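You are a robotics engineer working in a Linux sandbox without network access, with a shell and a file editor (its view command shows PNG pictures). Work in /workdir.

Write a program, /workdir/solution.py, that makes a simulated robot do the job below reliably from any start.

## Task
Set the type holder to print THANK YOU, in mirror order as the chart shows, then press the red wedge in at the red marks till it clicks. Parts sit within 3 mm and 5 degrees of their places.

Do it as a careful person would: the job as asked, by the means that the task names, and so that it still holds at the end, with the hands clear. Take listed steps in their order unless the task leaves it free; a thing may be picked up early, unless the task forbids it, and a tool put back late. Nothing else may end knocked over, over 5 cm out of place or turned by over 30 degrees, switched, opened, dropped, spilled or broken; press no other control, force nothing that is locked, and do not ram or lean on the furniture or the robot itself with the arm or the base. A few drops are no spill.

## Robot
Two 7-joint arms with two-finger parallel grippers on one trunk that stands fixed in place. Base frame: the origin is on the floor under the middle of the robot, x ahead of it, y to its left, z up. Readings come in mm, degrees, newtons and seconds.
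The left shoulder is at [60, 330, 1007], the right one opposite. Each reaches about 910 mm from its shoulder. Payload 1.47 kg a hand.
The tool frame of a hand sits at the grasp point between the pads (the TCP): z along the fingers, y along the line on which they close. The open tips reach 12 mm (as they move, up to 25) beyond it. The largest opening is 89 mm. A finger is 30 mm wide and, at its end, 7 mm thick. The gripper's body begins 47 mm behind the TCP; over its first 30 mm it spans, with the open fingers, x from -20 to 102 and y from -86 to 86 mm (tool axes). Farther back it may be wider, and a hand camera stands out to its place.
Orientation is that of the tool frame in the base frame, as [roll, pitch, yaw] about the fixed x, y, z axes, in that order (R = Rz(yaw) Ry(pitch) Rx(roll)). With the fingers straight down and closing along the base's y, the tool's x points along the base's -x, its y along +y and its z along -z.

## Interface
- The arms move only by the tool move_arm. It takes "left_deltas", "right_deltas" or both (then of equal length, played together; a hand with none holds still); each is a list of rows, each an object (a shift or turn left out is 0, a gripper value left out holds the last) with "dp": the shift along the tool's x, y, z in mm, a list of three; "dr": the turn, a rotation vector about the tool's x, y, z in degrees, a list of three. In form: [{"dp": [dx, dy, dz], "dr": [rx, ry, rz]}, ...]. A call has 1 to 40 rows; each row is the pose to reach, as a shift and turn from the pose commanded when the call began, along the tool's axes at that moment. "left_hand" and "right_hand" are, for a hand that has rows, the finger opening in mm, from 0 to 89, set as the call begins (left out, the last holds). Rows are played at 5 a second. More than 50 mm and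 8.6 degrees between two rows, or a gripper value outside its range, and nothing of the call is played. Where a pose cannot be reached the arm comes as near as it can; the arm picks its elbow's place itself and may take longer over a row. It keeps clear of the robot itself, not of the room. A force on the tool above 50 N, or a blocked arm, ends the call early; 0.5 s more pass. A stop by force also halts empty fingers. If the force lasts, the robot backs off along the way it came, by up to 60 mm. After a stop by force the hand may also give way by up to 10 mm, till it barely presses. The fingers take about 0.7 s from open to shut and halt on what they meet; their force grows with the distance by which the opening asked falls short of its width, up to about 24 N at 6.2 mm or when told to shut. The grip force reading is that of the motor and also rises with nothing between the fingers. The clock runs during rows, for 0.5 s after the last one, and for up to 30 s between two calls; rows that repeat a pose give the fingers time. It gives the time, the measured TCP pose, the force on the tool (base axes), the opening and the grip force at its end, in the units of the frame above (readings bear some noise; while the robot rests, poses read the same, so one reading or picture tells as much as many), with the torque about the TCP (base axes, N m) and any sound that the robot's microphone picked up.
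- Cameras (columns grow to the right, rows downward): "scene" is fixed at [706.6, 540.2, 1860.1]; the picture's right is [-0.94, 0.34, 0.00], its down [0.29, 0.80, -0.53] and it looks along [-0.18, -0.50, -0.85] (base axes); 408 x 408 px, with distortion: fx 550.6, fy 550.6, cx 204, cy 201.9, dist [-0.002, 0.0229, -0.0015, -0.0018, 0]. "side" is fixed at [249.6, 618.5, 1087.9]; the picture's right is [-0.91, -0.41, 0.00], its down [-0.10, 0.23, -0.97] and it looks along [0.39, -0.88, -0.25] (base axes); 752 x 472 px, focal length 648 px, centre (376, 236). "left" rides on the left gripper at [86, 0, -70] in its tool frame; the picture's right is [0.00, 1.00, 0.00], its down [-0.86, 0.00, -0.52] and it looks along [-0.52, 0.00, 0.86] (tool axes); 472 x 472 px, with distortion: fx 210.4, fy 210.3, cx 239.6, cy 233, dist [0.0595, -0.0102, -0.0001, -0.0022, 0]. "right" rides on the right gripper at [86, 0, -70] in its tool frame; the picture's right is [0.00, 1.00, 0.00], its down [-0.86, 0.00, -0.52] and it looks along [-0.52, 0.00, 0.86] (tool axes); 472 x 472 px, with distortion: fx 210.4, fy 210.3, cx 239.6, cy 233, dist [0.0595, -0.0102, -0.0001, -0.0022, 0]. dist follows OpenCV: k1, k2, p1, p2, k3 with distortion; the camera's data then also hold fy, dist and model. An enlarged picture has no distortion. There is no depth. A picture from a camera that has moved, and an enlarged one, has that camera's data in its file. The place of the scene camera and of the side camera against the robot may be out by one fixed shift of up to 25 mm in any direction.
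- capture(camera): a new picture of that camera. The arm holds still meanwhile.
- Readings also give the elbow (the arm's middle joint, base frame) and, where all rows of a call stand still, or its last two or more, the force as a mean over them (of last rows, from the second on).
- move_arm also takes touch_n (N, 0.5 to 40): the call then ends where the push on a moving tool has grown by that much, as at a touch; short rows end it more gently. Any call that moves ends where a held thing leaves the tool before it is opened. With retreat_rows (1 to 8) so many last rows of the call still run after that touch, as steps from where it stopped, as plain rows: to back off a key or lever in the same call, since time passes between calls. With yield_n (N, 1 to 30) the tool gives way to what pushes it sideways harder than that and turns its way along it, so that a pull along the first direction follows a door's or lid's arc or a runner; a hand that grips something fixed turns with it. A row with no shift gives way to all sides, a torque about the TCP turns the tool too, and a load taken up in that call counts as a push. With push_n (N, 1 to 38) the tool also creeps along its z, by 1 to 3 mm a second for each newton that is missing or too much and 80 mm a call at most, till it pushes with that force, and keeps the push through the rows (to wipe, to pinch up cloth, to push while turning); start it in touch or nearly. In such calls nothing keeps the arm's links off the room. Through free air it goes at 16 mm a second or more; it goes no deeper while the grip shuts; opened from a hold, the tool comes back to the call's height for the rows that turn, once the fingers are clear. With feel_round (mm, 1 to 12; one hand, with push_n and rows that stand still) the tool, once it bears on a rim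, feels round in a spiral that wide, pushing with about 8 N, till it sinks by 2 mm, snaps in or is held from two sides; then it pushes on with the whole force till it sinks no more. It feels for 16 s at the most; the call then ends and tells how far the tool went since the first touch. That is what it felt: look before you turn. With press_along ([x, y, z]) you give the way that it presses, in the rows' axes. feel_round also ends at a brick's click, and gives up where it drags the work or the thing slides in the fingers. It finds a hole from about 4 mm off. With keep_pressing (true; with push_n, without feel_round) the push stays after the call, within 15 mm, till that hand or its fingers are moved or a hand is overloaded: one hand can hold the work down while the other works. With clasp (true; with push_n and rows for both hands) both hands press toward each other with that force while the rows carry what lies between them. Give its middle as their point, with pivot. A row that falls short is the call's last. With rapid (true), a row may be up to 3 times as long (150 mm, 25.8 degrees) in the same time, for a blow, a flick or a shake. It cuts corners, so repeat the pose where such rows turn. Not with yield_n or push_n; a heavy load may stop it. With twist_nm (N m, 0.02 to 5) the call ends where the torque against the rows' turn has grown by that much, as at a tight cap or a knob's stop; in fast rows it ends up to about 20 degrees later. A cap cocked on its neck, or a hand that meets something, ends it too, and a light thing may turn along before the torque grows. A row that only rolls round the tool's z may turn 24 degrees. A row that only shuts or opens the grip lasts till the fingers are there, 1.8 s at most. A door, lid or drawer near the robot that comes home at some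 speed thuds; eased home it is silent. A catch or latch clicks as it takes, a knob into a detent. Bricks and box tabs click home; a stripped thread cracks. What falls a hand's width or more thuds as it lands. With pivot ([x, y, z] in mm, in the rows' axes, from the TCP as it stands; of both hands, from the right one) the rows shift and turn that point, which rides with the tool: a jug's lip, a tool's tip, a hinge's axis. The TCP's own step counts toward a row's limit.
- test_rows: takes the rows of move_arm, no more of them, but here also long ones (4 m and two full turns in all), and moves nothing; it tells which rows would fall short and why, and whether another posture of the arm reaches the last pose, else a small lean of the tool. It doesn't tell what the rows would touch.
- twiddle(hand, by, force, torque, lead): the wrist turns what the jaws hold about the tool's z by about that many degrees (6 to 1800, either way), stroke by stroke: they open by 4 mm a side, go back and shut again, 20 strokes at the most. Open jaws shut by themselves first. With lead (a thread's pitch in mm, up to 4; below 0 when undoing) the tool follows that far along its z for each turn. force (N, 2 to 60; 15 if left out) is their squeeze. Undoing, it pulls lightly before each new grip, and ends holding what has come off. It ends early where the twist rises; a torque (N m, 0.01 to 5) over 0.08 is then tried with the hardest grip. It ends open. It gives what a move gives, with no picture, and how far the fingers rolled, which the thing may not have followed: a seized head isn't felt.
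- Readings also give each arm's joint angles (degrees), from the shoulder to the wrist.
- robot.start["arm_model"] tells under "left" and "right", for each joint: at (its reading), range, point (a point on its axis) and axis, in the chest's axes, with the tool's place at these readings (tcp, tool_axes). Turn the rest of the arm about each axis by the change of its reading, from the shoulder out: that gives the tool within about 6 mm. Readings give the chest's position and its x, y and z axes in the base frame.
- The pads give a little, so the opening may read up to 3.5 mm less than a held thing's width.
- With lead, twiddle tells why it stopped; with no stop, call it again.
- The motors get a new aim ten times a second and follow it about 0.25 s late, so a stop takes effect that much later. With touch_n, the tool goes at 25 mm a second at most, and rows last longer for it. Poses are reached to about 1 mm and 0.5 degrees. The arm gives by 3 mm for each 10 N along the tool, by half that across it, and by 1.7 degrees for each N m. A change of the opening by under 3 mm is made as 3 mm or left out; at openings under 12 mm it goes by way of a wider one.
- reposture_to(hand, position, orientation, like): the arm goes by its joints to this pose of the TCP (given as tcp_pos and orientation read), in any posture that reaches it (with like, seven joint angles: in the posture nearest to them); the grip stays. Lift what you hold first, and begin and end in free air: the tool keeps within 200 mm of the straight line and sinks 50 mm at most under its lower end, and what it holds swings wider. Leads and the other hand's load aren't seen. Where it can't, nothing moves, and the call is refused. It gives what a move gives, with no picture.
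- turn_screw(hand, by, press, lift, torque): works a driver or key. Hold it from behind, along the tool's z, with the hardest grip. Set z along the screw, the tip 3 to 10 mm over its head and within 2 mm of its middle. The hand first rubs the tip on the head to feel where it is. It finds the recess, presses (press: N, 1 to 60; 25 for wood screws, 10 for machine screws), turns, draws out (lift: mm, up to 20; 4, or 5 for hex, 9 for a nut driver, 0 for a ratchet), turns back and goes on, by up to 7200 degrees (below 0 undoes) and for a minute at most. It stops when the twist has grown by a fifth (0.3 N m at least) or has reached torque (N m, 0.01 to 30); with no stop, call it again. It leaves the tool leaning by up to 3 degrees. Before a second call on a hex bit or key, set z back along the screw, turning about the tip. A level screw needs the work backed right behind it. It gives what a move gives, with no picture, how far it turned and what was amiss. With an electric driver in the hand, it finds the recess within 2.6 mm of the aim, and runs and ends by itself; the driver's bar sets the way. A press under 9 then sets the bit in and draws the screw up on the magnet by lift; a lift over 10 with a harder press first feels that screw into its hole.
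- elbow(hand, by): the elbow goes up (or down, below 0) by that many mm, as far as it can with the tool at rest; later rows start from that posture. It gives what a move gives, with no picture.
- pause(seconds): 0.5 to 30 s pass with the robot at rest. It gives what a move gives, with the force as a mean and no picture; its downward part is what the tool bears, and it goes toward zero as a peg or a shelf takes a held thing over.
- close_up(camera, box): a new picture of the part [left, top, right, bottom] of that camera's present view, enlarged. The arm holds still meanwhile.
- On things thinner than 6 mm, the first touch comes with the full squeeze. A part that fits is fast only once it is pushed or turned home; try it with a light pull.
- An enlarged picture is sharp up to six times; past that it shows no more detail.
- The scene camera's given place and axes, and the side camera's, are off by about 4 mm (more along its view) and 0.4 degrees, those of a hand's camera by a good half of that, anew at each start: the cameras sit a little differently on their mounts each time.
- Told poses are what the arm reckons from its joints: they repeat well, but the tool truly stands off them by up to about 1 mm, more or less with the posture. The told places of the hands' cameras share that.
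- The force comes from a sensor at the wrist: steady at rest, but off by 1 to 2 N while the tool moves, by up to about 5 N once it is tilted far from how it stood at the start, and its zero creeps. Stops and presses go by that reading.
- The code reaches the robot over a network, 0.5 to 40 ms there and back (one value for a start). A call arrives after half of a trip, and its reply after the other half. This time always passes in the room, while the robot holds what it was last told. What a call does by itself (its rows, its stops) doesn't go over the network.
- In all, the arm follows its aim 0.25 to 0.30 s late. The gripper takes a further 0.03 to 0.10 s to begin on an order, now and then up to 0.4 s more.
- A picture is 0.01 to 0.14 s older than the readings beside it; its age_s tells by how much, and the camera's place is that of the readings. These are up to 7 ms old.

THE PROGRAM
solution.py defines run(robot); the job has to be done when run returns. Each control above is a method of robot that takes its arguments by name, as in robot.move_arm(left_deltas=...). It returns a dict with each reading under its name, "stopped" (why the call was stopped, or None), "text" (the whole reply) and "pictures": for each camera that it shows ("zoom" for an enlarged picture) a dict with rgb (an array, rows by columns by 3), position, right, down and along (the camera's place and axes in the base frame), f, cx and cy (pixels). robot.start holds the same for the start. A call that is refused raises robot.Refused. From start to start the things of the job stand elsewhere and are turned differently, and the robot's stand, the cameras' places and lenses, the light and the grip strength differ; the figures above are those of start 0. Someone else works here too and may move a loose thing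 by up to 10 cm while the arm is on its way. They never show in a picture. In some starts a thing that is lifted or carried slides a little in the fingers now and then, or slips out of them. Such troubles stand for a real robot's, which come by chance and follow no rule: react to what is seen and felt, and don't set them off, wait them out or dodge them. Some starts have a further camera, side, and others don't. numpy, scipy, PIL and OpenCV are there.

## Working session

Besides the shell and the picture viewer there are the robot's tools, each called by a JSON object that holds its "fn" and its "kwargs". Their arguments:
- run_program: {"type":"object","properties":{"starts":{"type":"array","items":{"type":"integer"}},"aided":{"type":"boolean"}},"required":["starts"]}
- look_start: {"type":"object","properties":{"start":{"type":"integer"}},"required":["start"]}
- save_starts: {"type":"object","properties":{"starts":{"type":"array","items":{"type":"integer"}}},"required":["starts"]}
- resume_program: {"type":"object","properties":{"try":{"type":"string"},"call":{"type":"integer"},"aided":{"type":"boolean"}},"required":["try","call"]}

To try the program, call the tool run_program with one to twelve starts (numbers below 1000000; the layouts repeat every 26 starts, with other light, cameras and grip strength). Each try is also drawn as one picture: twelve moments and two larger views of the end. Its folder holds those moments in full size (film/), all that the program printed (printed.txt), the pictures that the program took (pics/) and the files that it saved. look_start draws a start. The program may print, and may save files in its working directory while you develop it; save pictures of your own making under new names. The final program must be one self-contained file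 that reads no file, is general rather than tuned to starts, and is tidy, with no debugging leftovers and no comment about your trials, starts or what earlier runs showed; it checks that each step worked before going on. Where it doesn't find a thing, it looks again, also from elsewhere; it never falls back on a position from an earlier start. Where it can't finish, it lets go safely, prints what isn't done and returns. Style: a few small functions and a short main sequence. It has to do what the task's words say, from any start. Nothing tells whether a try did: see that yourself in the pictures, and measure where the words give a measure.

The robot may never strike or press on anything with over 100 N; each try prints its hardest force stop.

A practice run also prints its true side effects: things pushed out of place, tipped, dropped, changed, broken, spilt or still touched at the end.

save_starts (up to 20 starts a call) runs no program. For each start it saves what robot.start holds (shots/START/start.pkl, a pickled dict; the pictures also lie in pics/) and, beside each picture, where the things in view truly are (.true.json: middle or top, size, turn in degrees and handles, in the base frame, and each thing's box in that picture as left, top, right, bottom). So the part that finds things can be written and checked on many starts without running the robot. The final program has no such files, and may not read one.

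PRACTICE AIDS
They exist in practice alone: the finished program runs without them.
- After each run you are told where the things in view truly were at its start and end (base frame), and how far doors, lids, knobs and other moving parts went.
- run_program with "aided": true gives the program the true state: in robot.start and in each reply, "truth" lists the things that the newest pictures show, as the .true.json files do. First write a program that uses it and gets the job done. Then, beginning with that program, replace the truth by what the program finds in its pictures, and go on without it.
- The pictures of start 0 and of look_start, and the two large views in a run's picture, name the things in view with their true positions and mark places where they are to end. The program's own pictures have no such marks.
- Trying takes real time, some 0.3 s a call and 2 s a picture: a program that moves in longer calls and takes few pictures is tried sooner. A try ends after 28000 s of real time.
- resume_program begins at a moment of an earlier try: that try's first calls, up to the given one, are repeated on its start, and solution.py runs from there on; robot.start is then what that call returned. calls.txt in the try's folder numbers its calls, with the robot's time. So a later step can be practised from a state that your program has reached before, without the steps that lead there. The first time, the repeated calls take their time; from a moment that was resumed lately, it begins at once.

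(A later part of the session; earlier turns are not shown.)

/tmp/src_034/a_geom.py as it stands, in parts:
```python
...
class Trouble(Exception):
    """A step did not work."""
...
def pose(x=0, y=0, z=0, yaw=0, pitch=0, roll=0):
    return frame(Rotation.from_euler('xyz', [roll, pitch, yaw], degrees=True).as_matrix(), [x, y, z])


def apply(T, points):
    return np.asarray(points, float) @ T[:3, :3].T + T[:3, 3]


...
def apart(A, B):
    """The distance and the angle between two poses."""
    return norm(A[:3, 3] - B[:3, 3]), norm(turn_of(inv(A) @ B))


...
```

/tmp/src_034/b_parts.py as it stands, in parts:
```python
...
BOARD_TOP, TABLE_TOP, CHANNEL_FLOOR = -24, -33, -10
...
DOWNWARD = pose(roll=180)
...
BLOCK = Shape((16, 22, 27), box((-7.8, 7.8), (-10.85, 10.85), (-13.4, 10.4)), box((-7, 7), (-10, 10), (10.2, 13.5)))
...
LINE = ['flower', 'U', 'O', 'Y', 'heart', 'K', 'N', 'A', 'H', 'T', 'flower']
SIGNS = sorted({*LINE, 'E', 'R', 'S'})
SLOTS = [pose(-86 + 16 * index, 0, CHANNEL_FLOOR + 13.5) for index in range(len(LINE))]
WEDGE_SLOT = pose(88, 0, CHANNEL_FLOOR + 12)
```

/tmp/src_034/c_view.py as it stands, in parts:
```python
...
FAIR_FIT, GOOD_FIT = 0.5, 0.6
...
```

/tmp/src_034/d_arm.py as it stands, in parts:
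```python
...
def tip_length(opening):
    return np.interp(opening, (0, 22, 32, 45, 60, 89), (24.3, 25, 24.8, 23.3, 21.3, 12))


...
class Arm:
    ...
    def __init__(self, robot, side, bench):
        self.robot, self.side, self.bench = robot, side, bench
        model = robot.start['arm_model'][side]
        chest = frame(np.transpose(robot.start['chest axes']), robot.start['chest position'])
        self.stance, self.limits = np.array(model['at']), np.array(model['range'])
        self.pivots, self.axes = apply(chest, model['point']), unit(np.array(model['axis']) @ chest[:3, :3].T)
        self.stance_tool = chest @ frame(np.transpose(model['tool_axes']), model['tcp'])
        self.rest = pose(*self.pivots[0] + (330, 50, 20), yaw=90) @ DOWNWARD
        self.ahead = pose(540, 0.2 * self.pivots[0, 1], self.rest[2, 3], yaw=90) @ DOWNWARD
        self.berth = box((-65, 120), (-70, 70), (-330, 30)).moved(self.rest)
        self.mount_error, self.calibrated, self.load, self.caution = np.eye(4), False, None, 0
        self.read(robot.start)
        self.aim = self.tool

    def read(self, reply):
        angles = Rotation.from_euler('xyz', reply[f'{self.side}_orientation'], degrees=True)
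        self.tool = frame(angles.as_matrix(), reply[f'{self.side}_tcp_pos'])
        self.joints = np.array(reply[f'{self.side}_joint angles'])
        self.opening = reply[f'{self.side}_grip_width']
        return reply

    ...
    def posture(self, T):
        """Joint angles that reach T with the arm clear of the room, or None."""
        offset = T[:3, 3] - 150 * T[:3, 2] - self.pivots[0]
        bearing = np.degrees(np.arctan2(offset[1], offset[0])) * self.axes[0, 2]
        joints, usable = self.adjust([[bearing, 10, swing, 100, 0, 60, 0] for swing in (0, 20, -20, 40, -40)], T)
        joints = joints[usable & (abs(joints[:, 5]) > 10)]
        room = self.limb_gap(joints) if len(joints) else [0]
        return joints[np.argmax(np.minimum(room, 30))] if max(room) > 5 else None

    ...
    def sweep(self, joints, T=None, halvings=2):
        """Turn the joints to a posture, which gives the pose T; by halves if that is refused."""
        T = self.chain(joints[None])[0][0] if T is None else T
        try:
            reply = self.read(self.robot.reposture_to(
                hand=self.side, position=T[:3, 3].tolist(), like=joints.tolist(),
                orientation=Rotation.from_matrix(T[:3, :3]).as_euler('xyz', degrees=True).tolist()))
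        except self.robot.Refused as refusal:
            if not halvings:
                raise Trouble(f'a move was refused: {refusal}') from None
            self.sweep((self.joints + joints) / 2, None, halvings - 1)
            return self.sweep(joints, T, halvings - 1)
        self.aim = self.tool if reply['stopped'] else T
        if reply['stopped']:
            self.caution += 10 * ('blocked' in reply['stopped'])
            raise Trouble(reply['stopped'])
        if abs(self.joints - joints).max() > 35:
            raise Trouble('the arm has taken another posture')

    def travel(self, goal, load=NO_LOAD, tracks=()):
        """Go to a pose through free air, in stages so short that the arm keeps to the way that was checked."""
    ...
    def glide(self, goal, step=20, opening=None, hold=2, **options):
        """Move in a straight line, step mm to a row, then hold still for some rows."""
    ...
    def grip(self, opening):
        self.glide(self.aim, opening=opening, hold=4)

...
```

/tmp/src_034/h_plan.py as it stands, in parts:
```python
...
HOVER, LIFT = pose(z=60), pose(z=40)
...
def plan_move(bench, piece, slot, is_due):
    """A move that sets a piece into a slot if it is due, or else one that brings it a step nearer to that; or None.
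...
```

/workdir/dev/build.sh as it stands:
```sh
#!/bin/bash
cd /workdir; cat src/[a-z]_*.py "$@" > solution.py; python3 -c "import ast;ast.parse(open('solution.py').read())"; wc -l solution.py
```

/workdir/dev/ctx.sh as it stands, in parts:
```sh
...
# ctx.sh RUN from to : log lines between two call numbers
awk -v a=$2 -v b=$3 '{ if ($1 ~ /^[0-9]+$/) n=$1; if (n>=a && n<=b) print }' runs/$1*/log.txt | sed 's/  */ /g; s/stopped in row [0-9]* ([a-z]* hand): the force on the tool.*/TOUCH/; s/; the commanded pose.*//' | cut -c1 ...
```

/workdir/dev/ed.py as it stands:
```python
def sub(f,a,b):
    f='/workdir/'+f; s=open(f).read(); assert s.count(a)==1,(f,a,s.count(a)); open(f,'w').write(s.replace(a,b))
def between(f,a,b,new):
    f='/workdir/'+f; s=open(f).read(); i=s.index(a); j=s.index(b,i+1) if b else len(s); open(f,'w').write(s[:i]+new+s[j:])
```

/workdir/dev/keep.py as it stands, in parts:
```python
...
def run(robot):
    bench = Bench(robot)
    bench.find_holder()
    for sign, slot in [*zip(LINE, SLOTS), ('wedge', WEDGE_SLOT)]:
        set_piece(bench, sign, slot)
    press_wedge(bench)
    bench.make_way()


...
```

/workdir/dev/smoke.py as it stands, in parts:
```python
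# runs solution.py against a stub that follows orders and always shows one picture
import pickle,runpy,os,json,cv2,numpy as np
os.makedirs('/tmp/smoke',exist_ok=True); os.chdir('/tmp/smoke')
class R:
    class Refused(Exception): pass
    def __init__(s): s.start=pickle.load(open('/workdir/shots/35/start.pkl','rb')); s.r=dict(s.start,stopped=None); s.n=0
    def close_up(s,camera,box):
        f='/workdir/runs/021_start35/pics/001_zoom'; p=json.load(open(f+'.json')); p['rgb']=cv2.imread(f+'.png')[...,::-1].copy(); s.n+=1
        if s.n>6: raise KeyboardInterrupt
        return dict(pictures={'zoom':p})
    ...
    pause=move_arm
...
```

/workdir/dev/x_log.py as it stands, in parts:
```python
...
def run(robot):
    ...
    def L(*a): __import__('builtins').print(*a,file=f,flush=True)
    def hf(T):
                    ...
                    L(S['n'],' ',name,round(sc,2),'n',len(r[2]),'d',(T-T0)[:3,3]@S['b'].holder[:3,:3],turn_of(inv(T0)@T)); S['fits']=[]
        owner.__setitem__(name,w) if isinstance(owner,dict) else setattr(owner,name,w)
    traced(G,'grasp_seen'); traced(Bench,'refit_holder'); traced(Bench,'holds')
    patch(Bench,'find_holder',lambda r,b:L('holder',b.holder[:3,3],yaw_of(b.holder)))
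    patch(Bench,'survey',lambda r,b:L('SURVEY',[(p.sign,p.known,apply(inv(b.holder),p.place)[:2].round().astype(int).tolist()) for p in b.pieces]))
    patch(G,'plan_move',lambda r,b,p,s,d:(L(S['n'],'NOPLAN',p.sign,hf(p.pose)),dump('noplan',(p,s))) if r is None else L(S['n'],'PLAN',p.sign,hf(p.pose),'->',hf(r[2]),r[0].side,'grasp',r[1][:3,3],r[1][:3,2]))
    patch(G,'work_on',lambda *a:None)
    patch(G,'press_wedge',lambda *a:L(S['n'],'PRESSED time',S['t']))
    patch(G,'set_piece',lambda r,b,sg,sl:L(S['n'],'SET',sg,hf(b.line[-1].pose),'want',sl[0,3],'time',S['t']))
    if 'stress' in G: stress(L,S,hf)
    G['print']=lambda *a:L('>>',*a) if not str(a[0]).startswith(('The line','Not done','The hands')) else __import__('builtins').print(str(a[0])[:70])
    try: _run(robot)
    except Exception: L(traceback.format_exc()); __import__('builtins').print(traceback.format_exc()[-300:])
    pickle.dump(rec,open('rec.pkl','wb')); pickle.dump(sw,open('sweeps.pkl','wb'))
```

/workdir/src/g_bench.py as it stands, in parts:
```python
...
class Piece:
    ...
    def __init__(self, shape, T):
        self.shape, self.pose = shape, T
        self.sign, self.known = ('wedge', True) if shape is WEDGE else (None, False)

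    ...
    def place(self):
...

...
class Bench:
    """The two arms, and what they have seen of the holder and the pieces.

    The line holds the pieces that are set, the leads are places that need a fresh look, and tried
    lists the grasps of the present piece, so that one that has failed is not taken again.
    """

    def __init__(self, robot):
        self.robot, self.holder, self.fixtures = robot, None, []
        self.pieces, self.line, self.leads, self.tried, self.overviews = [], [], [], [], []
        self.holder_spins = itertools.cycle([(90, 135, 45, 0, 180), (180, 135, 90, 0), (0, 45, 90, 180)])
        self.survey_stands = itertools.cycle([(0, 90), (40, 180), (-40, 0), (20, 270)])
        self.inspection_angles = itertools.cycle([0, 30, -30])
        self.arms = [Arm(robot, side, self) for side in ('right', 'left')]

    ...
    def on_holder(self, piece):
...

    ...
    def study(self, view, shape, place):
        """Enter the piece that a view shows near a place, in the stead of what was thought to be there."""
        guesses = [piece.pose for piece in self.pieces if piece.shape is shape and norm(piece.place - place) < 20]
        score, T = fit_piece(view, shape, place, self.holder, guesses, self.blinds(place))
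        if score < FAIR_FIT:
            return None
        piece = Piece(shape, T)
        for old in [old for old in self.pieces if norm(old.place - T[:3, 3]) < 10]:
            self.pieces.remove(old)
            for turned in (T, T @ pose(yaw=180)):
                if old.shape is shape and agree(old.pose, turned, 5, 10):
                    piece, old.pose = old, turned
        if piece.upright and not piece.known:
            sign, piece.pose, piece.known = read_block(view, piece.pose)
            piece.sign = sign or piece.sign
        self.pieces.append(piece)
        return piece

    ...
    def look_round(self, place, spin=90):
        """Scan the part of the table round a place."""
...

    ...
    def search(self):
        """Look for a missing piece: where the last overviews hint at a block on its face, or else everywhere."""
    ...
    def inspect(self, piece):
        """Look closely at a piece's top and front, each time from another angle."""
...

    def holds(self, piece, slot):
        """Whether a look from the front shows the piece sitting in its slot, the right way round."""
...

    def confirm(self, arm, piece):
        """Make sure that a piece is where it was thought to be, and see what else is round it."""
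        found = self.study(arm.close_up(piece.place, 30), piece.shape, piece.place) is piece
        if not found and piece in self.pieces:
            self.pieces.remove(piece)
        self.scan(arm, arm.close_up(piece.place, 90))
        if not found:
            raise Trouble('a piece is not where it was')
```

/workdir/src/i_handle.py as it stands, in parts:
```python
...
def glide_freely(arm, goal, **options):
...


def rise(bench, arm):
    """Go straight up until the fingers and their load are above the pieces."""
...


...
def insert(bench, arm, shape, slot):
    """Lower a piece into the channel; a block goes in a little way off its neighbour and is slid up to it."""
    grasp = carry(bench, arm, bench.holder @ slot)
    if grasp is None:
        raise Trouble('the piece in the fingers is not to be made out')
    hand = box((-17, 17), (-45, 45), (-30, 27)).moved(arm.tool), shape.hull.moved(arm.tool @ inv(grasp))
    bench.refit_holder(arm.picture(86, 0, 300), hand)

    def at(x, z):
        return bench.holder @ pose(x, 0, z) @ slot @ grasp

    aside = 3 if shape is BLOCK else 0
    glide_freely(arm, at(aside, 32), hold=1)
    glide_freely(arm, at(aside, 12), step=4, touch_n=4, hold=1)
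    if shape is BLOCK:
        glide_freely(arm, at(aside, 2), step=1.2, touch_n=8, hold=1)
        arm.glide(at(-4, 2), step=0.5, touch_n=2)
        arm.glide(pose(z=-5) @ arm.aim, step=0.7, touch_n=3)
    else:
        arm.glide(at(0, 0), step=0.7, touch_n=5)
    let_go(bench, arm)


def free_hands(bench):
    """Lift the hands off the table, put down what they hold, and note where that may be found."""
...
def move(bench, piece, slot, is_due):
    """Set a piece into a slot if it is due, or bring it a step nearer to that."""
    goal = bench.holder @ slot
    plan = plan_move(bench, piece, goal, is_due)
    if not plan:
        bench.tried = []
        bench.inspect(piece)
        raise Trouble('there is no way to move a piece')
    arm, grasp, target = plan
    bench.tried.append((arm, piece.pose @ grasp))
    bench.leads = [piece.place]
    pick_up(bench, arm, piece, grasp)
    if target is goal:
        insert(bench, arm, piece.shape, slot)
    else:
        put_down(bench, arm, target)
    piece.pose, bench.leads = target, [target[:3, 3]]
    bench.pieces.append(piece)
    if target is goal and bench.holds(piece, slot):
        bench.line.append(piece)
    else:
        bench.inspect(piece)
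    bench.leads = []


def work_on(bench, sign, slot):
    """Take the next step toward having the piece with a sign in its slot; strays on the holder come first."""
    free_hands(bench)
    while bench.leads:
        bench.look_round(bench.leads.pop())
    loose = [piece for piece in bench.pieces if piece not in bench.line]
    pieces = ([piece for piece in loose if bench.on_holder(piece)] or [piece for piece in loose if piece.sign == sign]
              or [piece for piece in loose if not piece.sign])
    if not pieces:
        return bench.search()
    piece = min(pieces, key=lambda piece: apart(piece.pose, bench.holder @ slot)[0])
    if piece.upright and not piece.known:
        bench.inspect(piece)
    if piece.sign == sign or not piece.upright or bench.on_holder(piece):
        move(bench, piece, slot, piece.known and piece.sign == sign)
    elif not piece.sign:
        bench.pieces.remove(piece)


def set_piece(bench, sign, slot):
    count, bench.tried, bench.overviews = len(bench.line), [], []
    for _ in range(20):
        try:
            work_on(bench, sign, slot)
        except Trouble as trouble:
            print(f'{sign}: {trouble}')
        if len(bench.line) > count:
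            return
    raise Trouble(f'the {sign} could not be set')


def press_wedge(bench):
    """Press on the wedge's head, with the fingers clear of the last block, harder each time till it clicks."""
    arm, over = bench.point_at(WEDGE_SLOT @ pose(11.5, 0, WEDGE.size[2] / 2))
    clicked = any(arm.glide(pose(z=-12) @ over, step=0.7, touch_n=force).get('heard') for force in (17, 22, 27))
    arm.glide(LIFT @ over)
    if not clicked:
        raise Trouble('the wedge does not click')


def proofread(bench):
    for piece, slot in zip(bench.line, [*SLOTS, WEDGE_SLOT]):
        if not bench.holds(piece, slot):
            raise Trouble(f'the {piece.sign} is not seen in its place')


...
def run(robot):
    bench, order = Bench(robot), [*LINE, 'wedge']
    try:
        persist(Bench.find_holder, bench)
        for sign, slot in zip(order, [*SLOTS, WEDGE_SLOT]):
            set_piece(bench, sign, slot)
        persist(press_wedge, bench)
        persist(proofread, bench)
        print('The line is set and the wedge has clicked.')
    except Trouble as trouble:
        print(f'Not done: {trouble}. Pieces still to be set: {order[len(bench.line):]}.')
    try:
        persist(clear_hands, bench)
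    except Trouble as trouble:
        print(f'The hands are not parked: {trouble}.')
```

```bash
cd /workdir && export OMP_NUM_THREADS=1 && python3 - <<'E'
exec(open('/workdir/dev/ed.py').read())
# A: remember refused postures
sub('src/d_arm.py','''        self.mount_error, self.calibrated, self.load, self.caution = np.eye(4), False, None, 0
''','''        self.mount_error, self.calibrated, self.load = np.eye(4), False, None
        self.caution, self.refused = 0, np.zeros((0, 7))
''')
sub('src/d_arm.py','''        joints = joints[usable & (abs(joints[:, 5]) > 10)]
''','''        shunned = (abs(joints[:, None] - self.refused)[..., :6] < 8).all(2).any(1)
        joints = joints[usable & ~shunned & (abs(joints[:, 5]) > 10)]
''')
sub('src/d_arm.py','''            if not halvings:
                raise Trouble''','''            if not halvings:
                self.refused = np.vstack([self.refused, joints])
                raise Trouble''')
# B, C
sub('src/b_parts.py','''SLOTS = [pose(-86 + 16 * index, 0, CHANNEL_FLOOR + 13.5) for index in range(len(LINE))]
WEDGE_SLOT = pose(88, 0, CHANNEL_FLOOR + 12)
''','''WEDGE_SLOT = pose(88, 0, CHANNEL_FLOOR + 12)
ORDER = [*((sign, pose(-86 + 16 * index, 0, CHANNEL_FLOOR + 13.5)) for index, sign in enumerate(LINE)),
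         ('wedge', WEDGE_SLOT)]
''')
sub('src/g_bench.py','''        self.shape, self.pose = shape, T
''','''        self.shape, self.pose, self.setbacks = shape, T, 0
''')
sub('src/g_bench.py','''    The line holds the pieces that are set, the leads are places that need a fresh look, and tried
    lists the grasps of the present piece, so that one that has failed is not taken again.
''','''    The line holds the pieces that are set; it counts as shaken from the time that a piece is lowered into it
    until its last piece has been seen in place. The leads are places that need a fresh look, and tried lists
    the grasps of the present piece, so that one that has failed is not taken again.
''')
sub('src/g_bench.py','''        self.robot, self.holder, self.fixtures = robot, None, []
''','''        self.robot, self.holder, self.fixtures, self.shaken = robot, None, [], False
''')
sub('src/g_bench.py','''    def confirm(self, arm, piece):''','''    def admit(self, piece, slot):
        """Add a piece to the line if it is seen in its slot. Returns whether it was."""
        if norm(apply(inv(self.holder @ slot), piece.place)) < 3.5 and self.holds(piece, slot):
            self.line, self.shaken = [*self.line, piece], False
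        return piece in self.line

    def confirm(self, arm, piece):''')
sub('src/i_handle.py','''    aside = 3 if shape is BLOCK else 0
''','''    aside, bench.shaken = 8 if shape is BLOCK else 0, True
''')
sub('src/i_handle.py','glide_freely(arm, at(aside, 2), step=1.2, touch_n=8, hold=1)','glide_freely(arm, at(3, 2), step=1.2, touch_n=8, hold=1)')
sub('src/i_handle.py','''        bench.tried = []
        bench.inspect(piece)
''','''        bench.tried, piece.setbacks = [], piece.setbacks + 1
        bench.inspect(piece)
''')
sub('src/i_handle.py','''    if target is goal and bench.holds(piece, slot):
        bench.line.append(piece)
    else:
        bench.inspect(piece)
''','''    if not bench.admit(piece, slot):
        bench.inspect(piece)
''')
between('src/i_handle.py','def work_on(','def press_wedge(','''def work_on(bench, sign, slot):
    """Take the next step toward having the piece with a sign in its slot; strays on the holder come first."""
    free_hands(bench)
    while bench.leads:
        bench.look_round(bench.leads.pop())
    loose = [piece for piece in bench.pieces if piece not in bench.line]
    strays = [piece for piece in loose if bench.on_holder(piece)]
    if bench.shaken and bench.line and not strays:
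        return bench.line.pop()
    pieces = strays or [piece for piece in loose if piece.sign == sign] or [piece for piece in loose if not piece.sign]
    if not pieces:
        return bench.search()
    piece = min(pieces, key=lambda piece: (piece.setbacks, apart(piece.pose, bench.holder @ slot)[0]))
    if piece.upright and not piece.known:
        bench.inspect(piece)
    is_due = piece.known and piece.sign == sign
    if is_due and bench.admit(piece, slot):
        return
    if piece.sign == sign or not piece.upright or strays:
        move(bench, piece, slot, is_due)
    elif not piece.sign:
        bench.pieces.remove(piece)


def set_piece(bench):
    """Make the line one piece longer."""
    count, bench.tried, bench.overviews = len(bench.line), [], []
    for _ in range(26):
        sign, slot = ORDER[len(bench.line)]
        try:
            work_on(bench, sign, slot)
        except Trouble as trouble:
            print(f'{sign}: {trouble}')
        if len(bench.line) > count:
            return
    raise Trouble(f'the {sign} could not be set')


''')
sub('src/i_handle.py','''    for piece, slot in zip(bench.line, [*SLOTS, WEDGE_SLOT]):
''','''    for piece, (_, slot) in zip(bench.line, ORDER):
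''')
sub('src/i_handle.py','''    bench, order = Bench(robot), [*LINE, 'wedge']
''','''    bench = Bench(robot)
''')
sub('src/i_handle.py','''        for sign, slot in zip(order, [*SLOTS, WEDGE_SLOT]):
            set_piece(bench, sign, slot)
''','''        while len(bench.line) < len(ORDER):
            set_piece(bench)
''')
sub('src/i_handle.py','''{order[len(bench.line):]}.')''','''{[sign for sign, _ in ORDER[len(bench.line):]]}.')''')
sub('dev/x_log.py',"lambda r,b,sg,sl:L(S['n'],'SET',sg,hf(b.line[-1].pose),'want',sl[0,3],'time',S['t'])","lambda r,b:L(S['n'],'SET',b.line[-1].sign,hf(b.line[-1].pose),'want',ORDER[len(b.line)-1][1][0,3],'time',S['t'])")
E
grep -n "SLOTS" src/*.py dev/x_*.py dev/t28.py; cat dev/x_stress.py
```

```text
dev/t28.py:4:    b=fake(s,rng); teleport(b); order=[*zip(LINE,SLOTS),('wedge',WEDGE_SLOT)]; k=rng.integers(12)


# ---- dev only: lets go of the load now and then, to exercise the recovery
def stress(L,S,hf):
    rng=np.random.default_rng(int(abs(S.get('seed',0))+Arm.__dict__.get('x',0)) or None); g=Arm.sweep
    def sweep(a,joints,*x):
        g(a,joints,*x)
        if a.load and a.opening>5 and rng.uniform()<0.11:
            L(S['n'],'DROP',a.load[0].sign,hf(a.tool@inv(a.load[1]))); a.grip(a.opening+8); a.grip(0); raise Trouble('dropped on purpose')
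    Arm.sweep=sweep
```

```bash
cd /workdir && export OMP_NUM_THREADS=1 && python3 - <<'E'
exec(open('/workdir/dev/ed.py').read())
sub('src/g_bench.py','''        if score < FAIR_FIT:
            return None
        piece = Piece''','''        if score < FAIR_FIT or any(norm(piece.place - T[:3, 3]) < 10 for piece in self.line):
            return None
        piece = Piece''')
sub('src/i_handle.py','''    bench.leads = [piece.place]
    pick_up''','''    bench.leads, bench.shaken = [piece.place], bench.shaken or bench.on_holder(piece)
    pick_up''')
sub('src/g_bench.py','''it counts as shaken from the time that a piece is lowered into it
    until its last piece has been seen in place. The leads are places that need a fresh look, and tried lists
    the grasps of the present piece, so that one that has failed is not taken again.
''','''it counts as shaken from the time that a hand works at the holder
    until its last piece has been seen in place. The leads are places that need a fresh look, and tried lists
    the grasps of the present piece, so that one that has failed is not taken again.
''')
sub('dev/t28.py',"order=[*zip(LINE,SLOTS),('wedge',WEDGE_SLOT)]","order=ORDER")
E
cat > dev/x_shake.py <<'E'


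# ---- dev only: disturbs the last block of the line without telling the bench
def stress(L,S,hf):
    G=globals(); g=G['set_piece']; done=set()
    def set_piece(b):
        g(b); n=len(b.line)
        how={2:(6,0,0),4:(12,0,0),6:(30,0,0),8:(22,0,80),10:(9,0,0)}.get(n)
        if how and n not in done:
            done.add(n); p=b.line[-1]; arm=b.arms[0]; b.line.pop()
            _,grasp,_=plan_move(b,p,b.holder@ORDER[n-1][1],True); b.line.append(p); T=b.holder@ORDER[n-1][1]@pose(-0.5)@grasp
            arm.grip(31); arm.travel(HOVER@T); arm.glide(T,step=6); arm.grip(0)
            T=b.holder@pose(how[0],0,1)@inv(b.holder)@T; arm.glide(T,step=2); arm.grip(31); rise(b,arm)
            if how[2]:
                x=ORDER[n-1][1][0,3]+how[0]
                arm.grip(0); U=b.holder@pose(x+16,0,11+tip_length(0),yaw=90)@DOWNWARD
                arm.travel(pose(z=30)@U); arm.glide(U,step=4,touch_n=4); arm.glide(b.holder@pose(-20)@inv(b.holder)@U,step=1.5,touch_n=4); rise(b,arm)
            L(S['n'],'DROP shaken',p.sign,how)
    G['set_piece']=set_piece
E
bash dev/build.sh dev/x_shake.py dev/x_log.py && python3 dev/smoke.py
```

```text
1375 solution.py
smoke ok
```

{"fn": "run_program", "kwargs": {"starts": [300,311,306]}}

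```text
start 300: the program ran to its end; ended at 1214 s after 817 calls; force stops 0; side effects: none; picture: runs/036_start300/film.png
truly, at the start (base frame, mm): flower block middle [288.0, -510.0, 753.0], turned 125.0 degrees; letter u block middle [579.0, -361.0, 762.0], turned 18.0 degrees; letter o block middle [393.0, -761.0, 762.0], turned 30.0 degrees; letter y block middle [528.0, -303.0, 753.0], turned -26.0 degrees; heart block middle [266.0, -652.0, 762.0], turned 60.0 degrees; letter k block middle [371.0, -495.0, 762.0], turned -154.0 degrees; letter n block middle [388.0, -437.0, 748.0], turned 125.0 degrees; letter a block middle [648.0, -459.0, 762.0], turned -149.0 degrees; letter h block middle [348.0, -785.0, 762.0], turned 0.0 degrees; letter t block middle [426.0, -400.0, 753.0], turned 61.0 degrees; flower block middle [216.0, -653.0, 762.0], turned -20.0 degrees; red wedge middle [328.0, -479.0, 746.0], turned 161.0 degrees; cream washer middle [680.0, -157.0, 758.0], turned -135.0 degrees; cream washer middle [638.0, -199.0, 758.0], turned -135.0 degrees; spacer strip middle [762.0, -56.0, 758.0], turned -135.0 degrees; spacer strip middle [793.0, -87.0, 758.0], turned -135.0 degrees
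truly, at the end (base frame, mm): flower block middle [504.0, -458.0, 776.0], turned 45.0 degrees; letter u block middle [493.0, -470.0, 776.0], turned -135.0 degrees; letter o block middle [481.0, -481.0, 776.0], turned -135.0 degrees; letter y block middle [470.0, -493.0, 776.0], turned -135.0 degrees; heart block middle [459.0, -504.0, 776.0], turned -135.0 degrees; letter k block middle [448.0, -515.0, 776.0], turned -135.0 degrees; letter n block middle [436.0, -526.0, 776.0], turned -135.0 degrees; letter a block middle [425.0, -537.0, 776.0], turned -135.0 degrees; letter h block middle [414.0, -549.0, 776.0], turned -135.0 degrees; letter t block middle [403.0, -560.0, 776.0], turned -135.0 degrees; flower block middle [391.0, -571.0, 776.0], turned -135.0 degrees; red wedge middle [381.0, -582.0, 775.0], turned 45.0 degrees; letter s block middle [564.0, -420.0, 762.0], turned -135.0 degrees; type holder middle [443.0, -520.0, 761.0], turned -135.0 degrees; letter e block middle [632.0, -353.0, 762.0], turned -135.0 degrees; cream washer middle [638.0, -199.0, 758.0], turned -135.0 degrees
The line is set and the wedge has clicked.

start 311: the program ran to its end; ended at 1130 s after 806 calls; force stops 0; side effects: none; picture: runs/036_start311/film.png
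truly, at the start (base frame, mm): flower block middle [682.0, -503.0, 753.0], turned 4.0 degrees; letter u block middle [565.0, -265.0, 753.0], turned -170.0 degrees; letter o block middle [618.0, -250.0, 762.0], turned -146.0 degrees; letter y block middle [657.0, -31.0, 762.0], turned 89.0 degrees; heart block middle [790.0, -435.0, 762.0], turned -133.0 degrees; letter k block middle [578.0, -36.0, 748.0], turned -18.0 degrees; letter n block middle [719.0, -432.0, 762.0], turned -179.0 degrees; letter a block middle [624.0, -115.0, 762.0], turned -109.0 degrees; letter h block middle [571.0, -313.0, 753.0], turned -149.0 degrees; letter t block middle [572.0, 56.0, 753.0], turned -83.0 degrees; flower block middle [572.0, -471.0, 753.0], turned -48.0 degrees; red wedge middle [730.0, -378.0, 755.0], turned 31.0 degrees; cream washer middle [592.0, 160.0, 758.0], turned -90.0 degrees; cream washer middle [592.0, 220.0, 758.0], turned -90.0 degrees; letter e block middle [696.0, 47.0, 762.0], turned -90.0 degrees; yellow page middle [676.0, 189.0, 760.0], turned -90.0 degrees
truly, at the end (base frame, mm): flower block middle [681.0, -277.0, 776.0], turned 90.0 degrees; letter u block middle [682.0, -134.0, 776.0], turned -90.0 degrees; letter o block middle [681.0, -150.0, 776.0], turned -90.0 degrees; letter y block middle [682.0, -166.0, 776.0], turned -90.0 degrees; heart block middle [682.0, -182.0, 776.0], turned -90.0 degrees; letter k block middle [682.0, -198.0, 776.0], turned -90.0 degrees; letter n block middle [681.0, -214.0, 776.0], turned -90.0 degrees; letter a block middle [681.0, -229.0, 776.0], turned -90.0 degrees; letter h block middle [681.0, -245.0, 776.0], turned -90.0 degrees; letter t block middle [681.0, -261.0, 776.0], turned -90.0 degrees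; flower block middle [681.0, -118.0, 776.0], turned 90.0 degrees; red wedge middle [681.0, -293.0, 775.0], turned 90.0 degrees; spacer strip middle [578.0, 349.0, 758.0], turned -90.0 degrees; spacer strip middle [578.0, 501.0, 758.0], turned -90.0 degrees; spacer strip middle [622.0, 349.0, 758.0], turned -90.0 degrees; cream washer middle [592.0, 220.0, 758.0], turned -90.0 degrees
The line is set and the wedge has clicked.

start 306: the program ran to its end; ended at 1275 s after 903 calls; force stops 0; side effects: none; picture: runs/036_start306/film.png
truly, at the start (base frame, mm): flower block middle [615.0, -109.0, 762.0], turned -3.0 degrees; letter u block middle [820.0, -43.0, 762.0], turned -113.0 degrees; letter o block middle [794.0, -454.0, 762.0], turned -173.0 degrees; letter y block middle [579.0, 83.0, 753.0], turned -122.0 degrees; heart block middle [732.0, -257.0, 762.0], turned 139.0 degrees; letter k block middle [564.0, -93.0, 753.0], turned -40.0 degrees; letter n block middle [568.0, -168.0, 753.0], turned 38.0 degrees; letter a block middle [824.0, 67.0, 762.0], turned 150.0 degrees; letter h block middle [725.0, -525.0, 753.0], turned 167.0 degrees; letter t block middle [575.0, -13.0, 753.0], turned 171.0 degrees; flower block middle [573.0, -481.0, 753.0], turned 160.0 degrees; red wedge middle [725.0, -429.0, 755.0], turned -4.0 degrees; cream washer middle [592.0, 160.0, 758.0], turned -90.0 degrees; cream washer middle [592.0, 220.0, 758.0], turned -90.0 degrees; type holder middle [681.0, -205.0, 761.0], turned -90.0 degrees; yellow page middle [676.0, 189.0, 760.0], turned -90.0 degrees
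truly, at the end (base frame, mm): flower block middle [681.0, -118.0, 776.0], turned -90.0 degrees; letter u block middle [681.0, -134.0, 776.0], turned -90.0 degrees; letter o block middle [681.0, -150.0, 776.0], turned -90.0 degrees; letter y block middle [681.0, -166.0, 776.0], turned -90.0 degrees; heart block middle [681.0, -182.0, 776.0], turned -90.0 degrees; letter k block middle [681.0, -198.0, 776.0], turned -90.0 degrees; letter n block middle [681.0, -214.0, 776.0], turned -90.0 degrees; letter a block middle [681.0, -229.0, 776.0], turned -90.0 degrees; letter h block middle [681.0, -245.0, 776.0], turned -90.0 degrees; letter t block middle [681.0, -261.0, 776.0], turned -90.0 degrees; flower block middle [681.0, -278.0, 776.0], turned 90.0 degrees; red wedge middle [681.0, -293.0, 775.0], turned 90.0 degrees; spacer strip middle [578.0, 349.0, 758.0], turned -90.0 degrees; spacer strip middle [578.0, 501.0, 758.0], turned -90.0 degrees; spacer strip middle [622.0, 349.0, 758.0], turned -90.0 degrees; cream washer middle [592.0, 220.0, 758.0], turned -90.0 degrees
The line is set and the wedge has clicked.
```

```bash
cd /workdir && for s in 300 306 311; do echo == $s; grep "DROP\| SET \|PLAN\|!! work_on\|holds" runs/036_start$s/log.txt | sed 's/  */ /g; s/grasp.*//; s/stopped in row [0-9]* ([a-z]* hand): the force on the tool.*/TOUCH/; s/ n [0-9]* d.*//; s/want.*//' | cut -c1-90 | awk '/DROP/{p=1} p{print} / SET /{p=0}' | paste -sd'|' | sed 's/|\([0-9]* DROP\)/\n\1/g'; done
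```

```text
== 300
140 DROP shaken U (6, 0, 0)|148 PLAN O [205. 136. -10.6] y164.6 t0.0 -> [-54. 0. 3.5] y-0.0 t0.0 right |177 holds 0.8|177 SET O [-54.2 0.2 3.5] y-0.1 t0.0 
220 DROP shaken Y (12, 0, 0)|220 PLAN heart [217.1 -31.7 -10.6] y-164.9 t0.0 -> [-22. 0. 3.5] y0.0 t0.0 right |240 !! work_on TOUCH|265 holds 0.32|265 PLAN Y [-38.6 0.3 3.5] y0.7 t0.0 -> [-38. 0. 3.5] y-0.0 t0.0 right |273 !! work_on a piece is not where it was|278 PLAN Y [-26.8 -0.3 3.4] y-1.8 t0.0 -> [-38. 0. 3.5] y-0.0 t0.0 right |302 holds 0.74|303 PLAN heart [168. -50.8 -10.6] y2.0 t0.0 -> [-22. 0. 3.5] y-0.0 t0.0 right |333 holds 0.74|333 SET heart [-22.3 0.1 3.5] y-0.8 t0.0 
370 DROP shaken K (30, 0, 0)|370 PLAN None [-22.3 -96.1 -25.2] y-105.3 t90.0 -> [160. -50. -10.6] y0.0 t0.0 right |403 PLAN K [21.7 0.7 3.4] y-0.2 t0.0 -> [160. 20. -10.6] y0.0 t0.0 right |436 holds 0.22|436 PLAN K [-7.1 0.8 3.5] y0.7 t0.0 -> [-6. 0. 3.5] y0.0 t0.0 right |443 !! work_on a piece is not where it was|451 holds 0.75|452 PLAN K [159.3 20.4 -10.6] y-0.0 t0.0 -> [-6. 0. 3.5] y0.0 t0.0 right |480 holds 0.75|481 PLAN N [158.7 -49.1 -10.6] y-179.8 t0.0 -> [10. -0. 3.5] y0.0 t0.0 right |510 holds 0.71|510 SET N [9.5 0.1 3.5] y-0.3 t0.0 
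554 DROP shaken A (22, 0, 80)|554 PLAN H [255.3 121.5 -10.6] y135.8 t0.0 -> [42. 0. 3.5] y0.0 t0.0 right |584 holds 0.8|584 SET H [41. 0.3 3.5] y-0.8 t0.0 
653 DROP shaken T (9, 0, 0)|653 PLAN flower [253.6 -66.6 -10.6] y114.8 t0.0 -> [74. -0. 3.5] y-0.0 t0.0 right |685 holds 0.64|685 SET flower [72.3 -0.2 3.5] y-2.0 t0.0 
== 306
157 DROP shaken U (6, 0, 0)|162 PLAN O [248.7 113.1 -10.6] y-83.2 t0.0 -> [-54. -0. 3.5] y-0.0 t0.0 right |191 holds 0.71|191 SET O [-53.1 0.2 3.5] y-0.3 t0.0 
231 DROP shaken Y (12, 0, 0)|231 PLAN heart [ 53.6 51.9 -10.6] y-130.9 t0.0 -> [160. -50. -10.6] y-0.0 t0.0 right |261 PLAN heart [160.5 -49.9 -10.6] y0.0 t0.0 -> [-22. -0. 3.5] y-0.0 t0.0 right |282 !! work_on TOUCH|310 holds 0.33|310 PLAN Y [-37.5 0.5 3.5] y0.3 t0.0 -> [-38. 0. 3.5] y-0.0 t0.0 right |318 !! work_on a piece is not where it was|325 PLAN Y [-26.4 -0.7 3.4] y-0.4 t0.0 -> [-38. 0. 3.5] y-0.0 t0.0 right |349 holds 0.83|350 PLAN heart [158.2 -48.8 -10.6] y0.7 t0.0 -> [-22. 0. 3.5] y0.0 t0.0 right |376 holds 0.69|376 SET heart [-23. 1.1 3.5] y-0.5 t0.0 
414 DROP shaken K (30, 0, 0)|414 PLAN N [ -35. -112.7 -19.6] y128.4 t0.0 -> [10. -0. 3.5] y0.0 t0.0 right |438 !! work_on TOUCH|465 PLAN K [23.8 1.2 3.4] y-0.2 t0.0 -> [220. -50. -10.6] y-0.0 t0.0 right |496 holds 0.27|496 PLAN K [-6. 0.7 3.5] y0.7 t0.0 -> [-6. 0. 3.5] y-0.0 t0.0 right |503 !! work_on a piece is not where it was|516 holds 0.7|517 PLAN K [220.4 -50.5 -10.6] y-0.5 t0.0 -> [-6. 0. 3.5] y-0.0 t0.0 right |546 holds 0.69|547 PLAN N [160.5 -50.9 -10.6] y-1.0 t0.0 -> [10. -0. 3.5] y0.0 t0.0 right |575 holds 0.68|575 SET N [10.6 0.2 3.5] y-0.7 t0.0 
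659 DROP shaken A (22, 0, 80)|659 PLAN H [321.7 45.3 -19.6] y-103.4 t0.0 -> [230. -50. -10.6] y-0.0 t0.0 right |691 PLAN H [231. -49.6 -10.6] y-0.0 t0.0 -> [42. -0. 3.5] y-0.0 t0.0 right |722 holds 0.69|722 SET H [42.1 0.5 3.5] y0.2 t0.0 
763 DROP shaken T (9, 0, 0)|763 PLAN flower [ 278.3 -108. -19.6] y70.3 t0.0 -> [74. 0. 3.5] y0.0 t0.0 right |800 holds 0.77|800 SET flower [73.8 0.1 3.5] y0.1 t0.0 
== 311
129 DROP shaken U (6, 0, 0)|129 PLAN O [ 44.7 -64.5 -10.6] y-56.4 t0.0 -> [-54. 0. 3.5] y0.0 t0.0 right |155 holds 0.73|155 SET O [-54.2 -0.7 3.5] y-0.5 t0.0 
197 DROP shaken Y (12, 0, 0)|197 PLAN heart [229.7 108.8 -10.6] y-40.1 t0.0 -> [-22. 0. 3.5] y0.0 t0.0 right |217 !! work_on TOUCH|249 holds 0.33|249 PLAN Y [-38.2 -0.4 3.5] y-0.4 t0.0 -> [-38. 0. 3.5] y-0.0 t0.0 right |257 !! work_on a piece is not where it was|264 PLAN Y [-27.8 -0. 3.4] y-1.0 t0.0 -> [-38. 0. 3.5] y-0.0 t0.0 right |289 holds 0.8|290 PLAN heart [198.4 -49.7 -10.6] y1.0 t0.0 -> [-22. 0. 3.5] y0.0 t0.0 right |320 holds 0.71|320 SET heart [-22.1 -0.2 3.5] y-0.5 t0.0 
405 DROP shaken K (30, 0, 0)|405 PLAN N [227.9 37.9 -10.6] y-89.0 t0.0 -> [10. 0. 3.5] y-0.0 t0.0 right |423 !! work_on TOUCH|452 PLAN K [21.9 0.3 3.4] y0.1 t0.0 -> [150. -50. -10.6] y-0.0 t0.0 right |481 holds 0.25|481 PLAN K [-6.3 -0.2 3.5] y-0.5 t0.0 -> [-6. 0. 3.5] y-0.0 t0.0 right |488 !! work_on a piece is not where it was|501 holds 0.7|502 PLAN K [150.3 -50.8 -10.6] y-1.1 t0.0 -> [-6. 0. 3.5] y-0.0 t0.0 right |530 holds 0.69|531 PLAN N [209.6 -49.6 -10.6] y-0.6 t0.0 -> [10. -0. 3.5] y0.0 t0.0 right |560 holds 0.75|560 SET N [ 9.4 -0.9 3.5] y0.3 t0.0 
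605 DROP shaken A (22, 0, 80)|605 PLAN H [ 107.6 -110.9 -19.6] y-58.8 t0.0 -> [42. 0. 3.5] y-0.0 t0.0 right |631 holds 0.75|631 SET H [41.5 -0.7 3.5] y-0.2 t0.0 
672 DROP shaken T (9, 0, 0)|672 PLAN flower [298.9 0.8 -19.6] y-86.3 t0.0 -> [74. 0. 3.5] y0.0 t0.0 right |699 holds 0.86|699 SET flower [72. -0.7 3.5] y-0.1 t0.0 
```

```bash
cd /workdir && cp -r src /tmp/src_036 && bash dev/build.sh dev/x_log.py && python3 dev/smoke.py
```

```text
1356 solution.py
smoke ok
```

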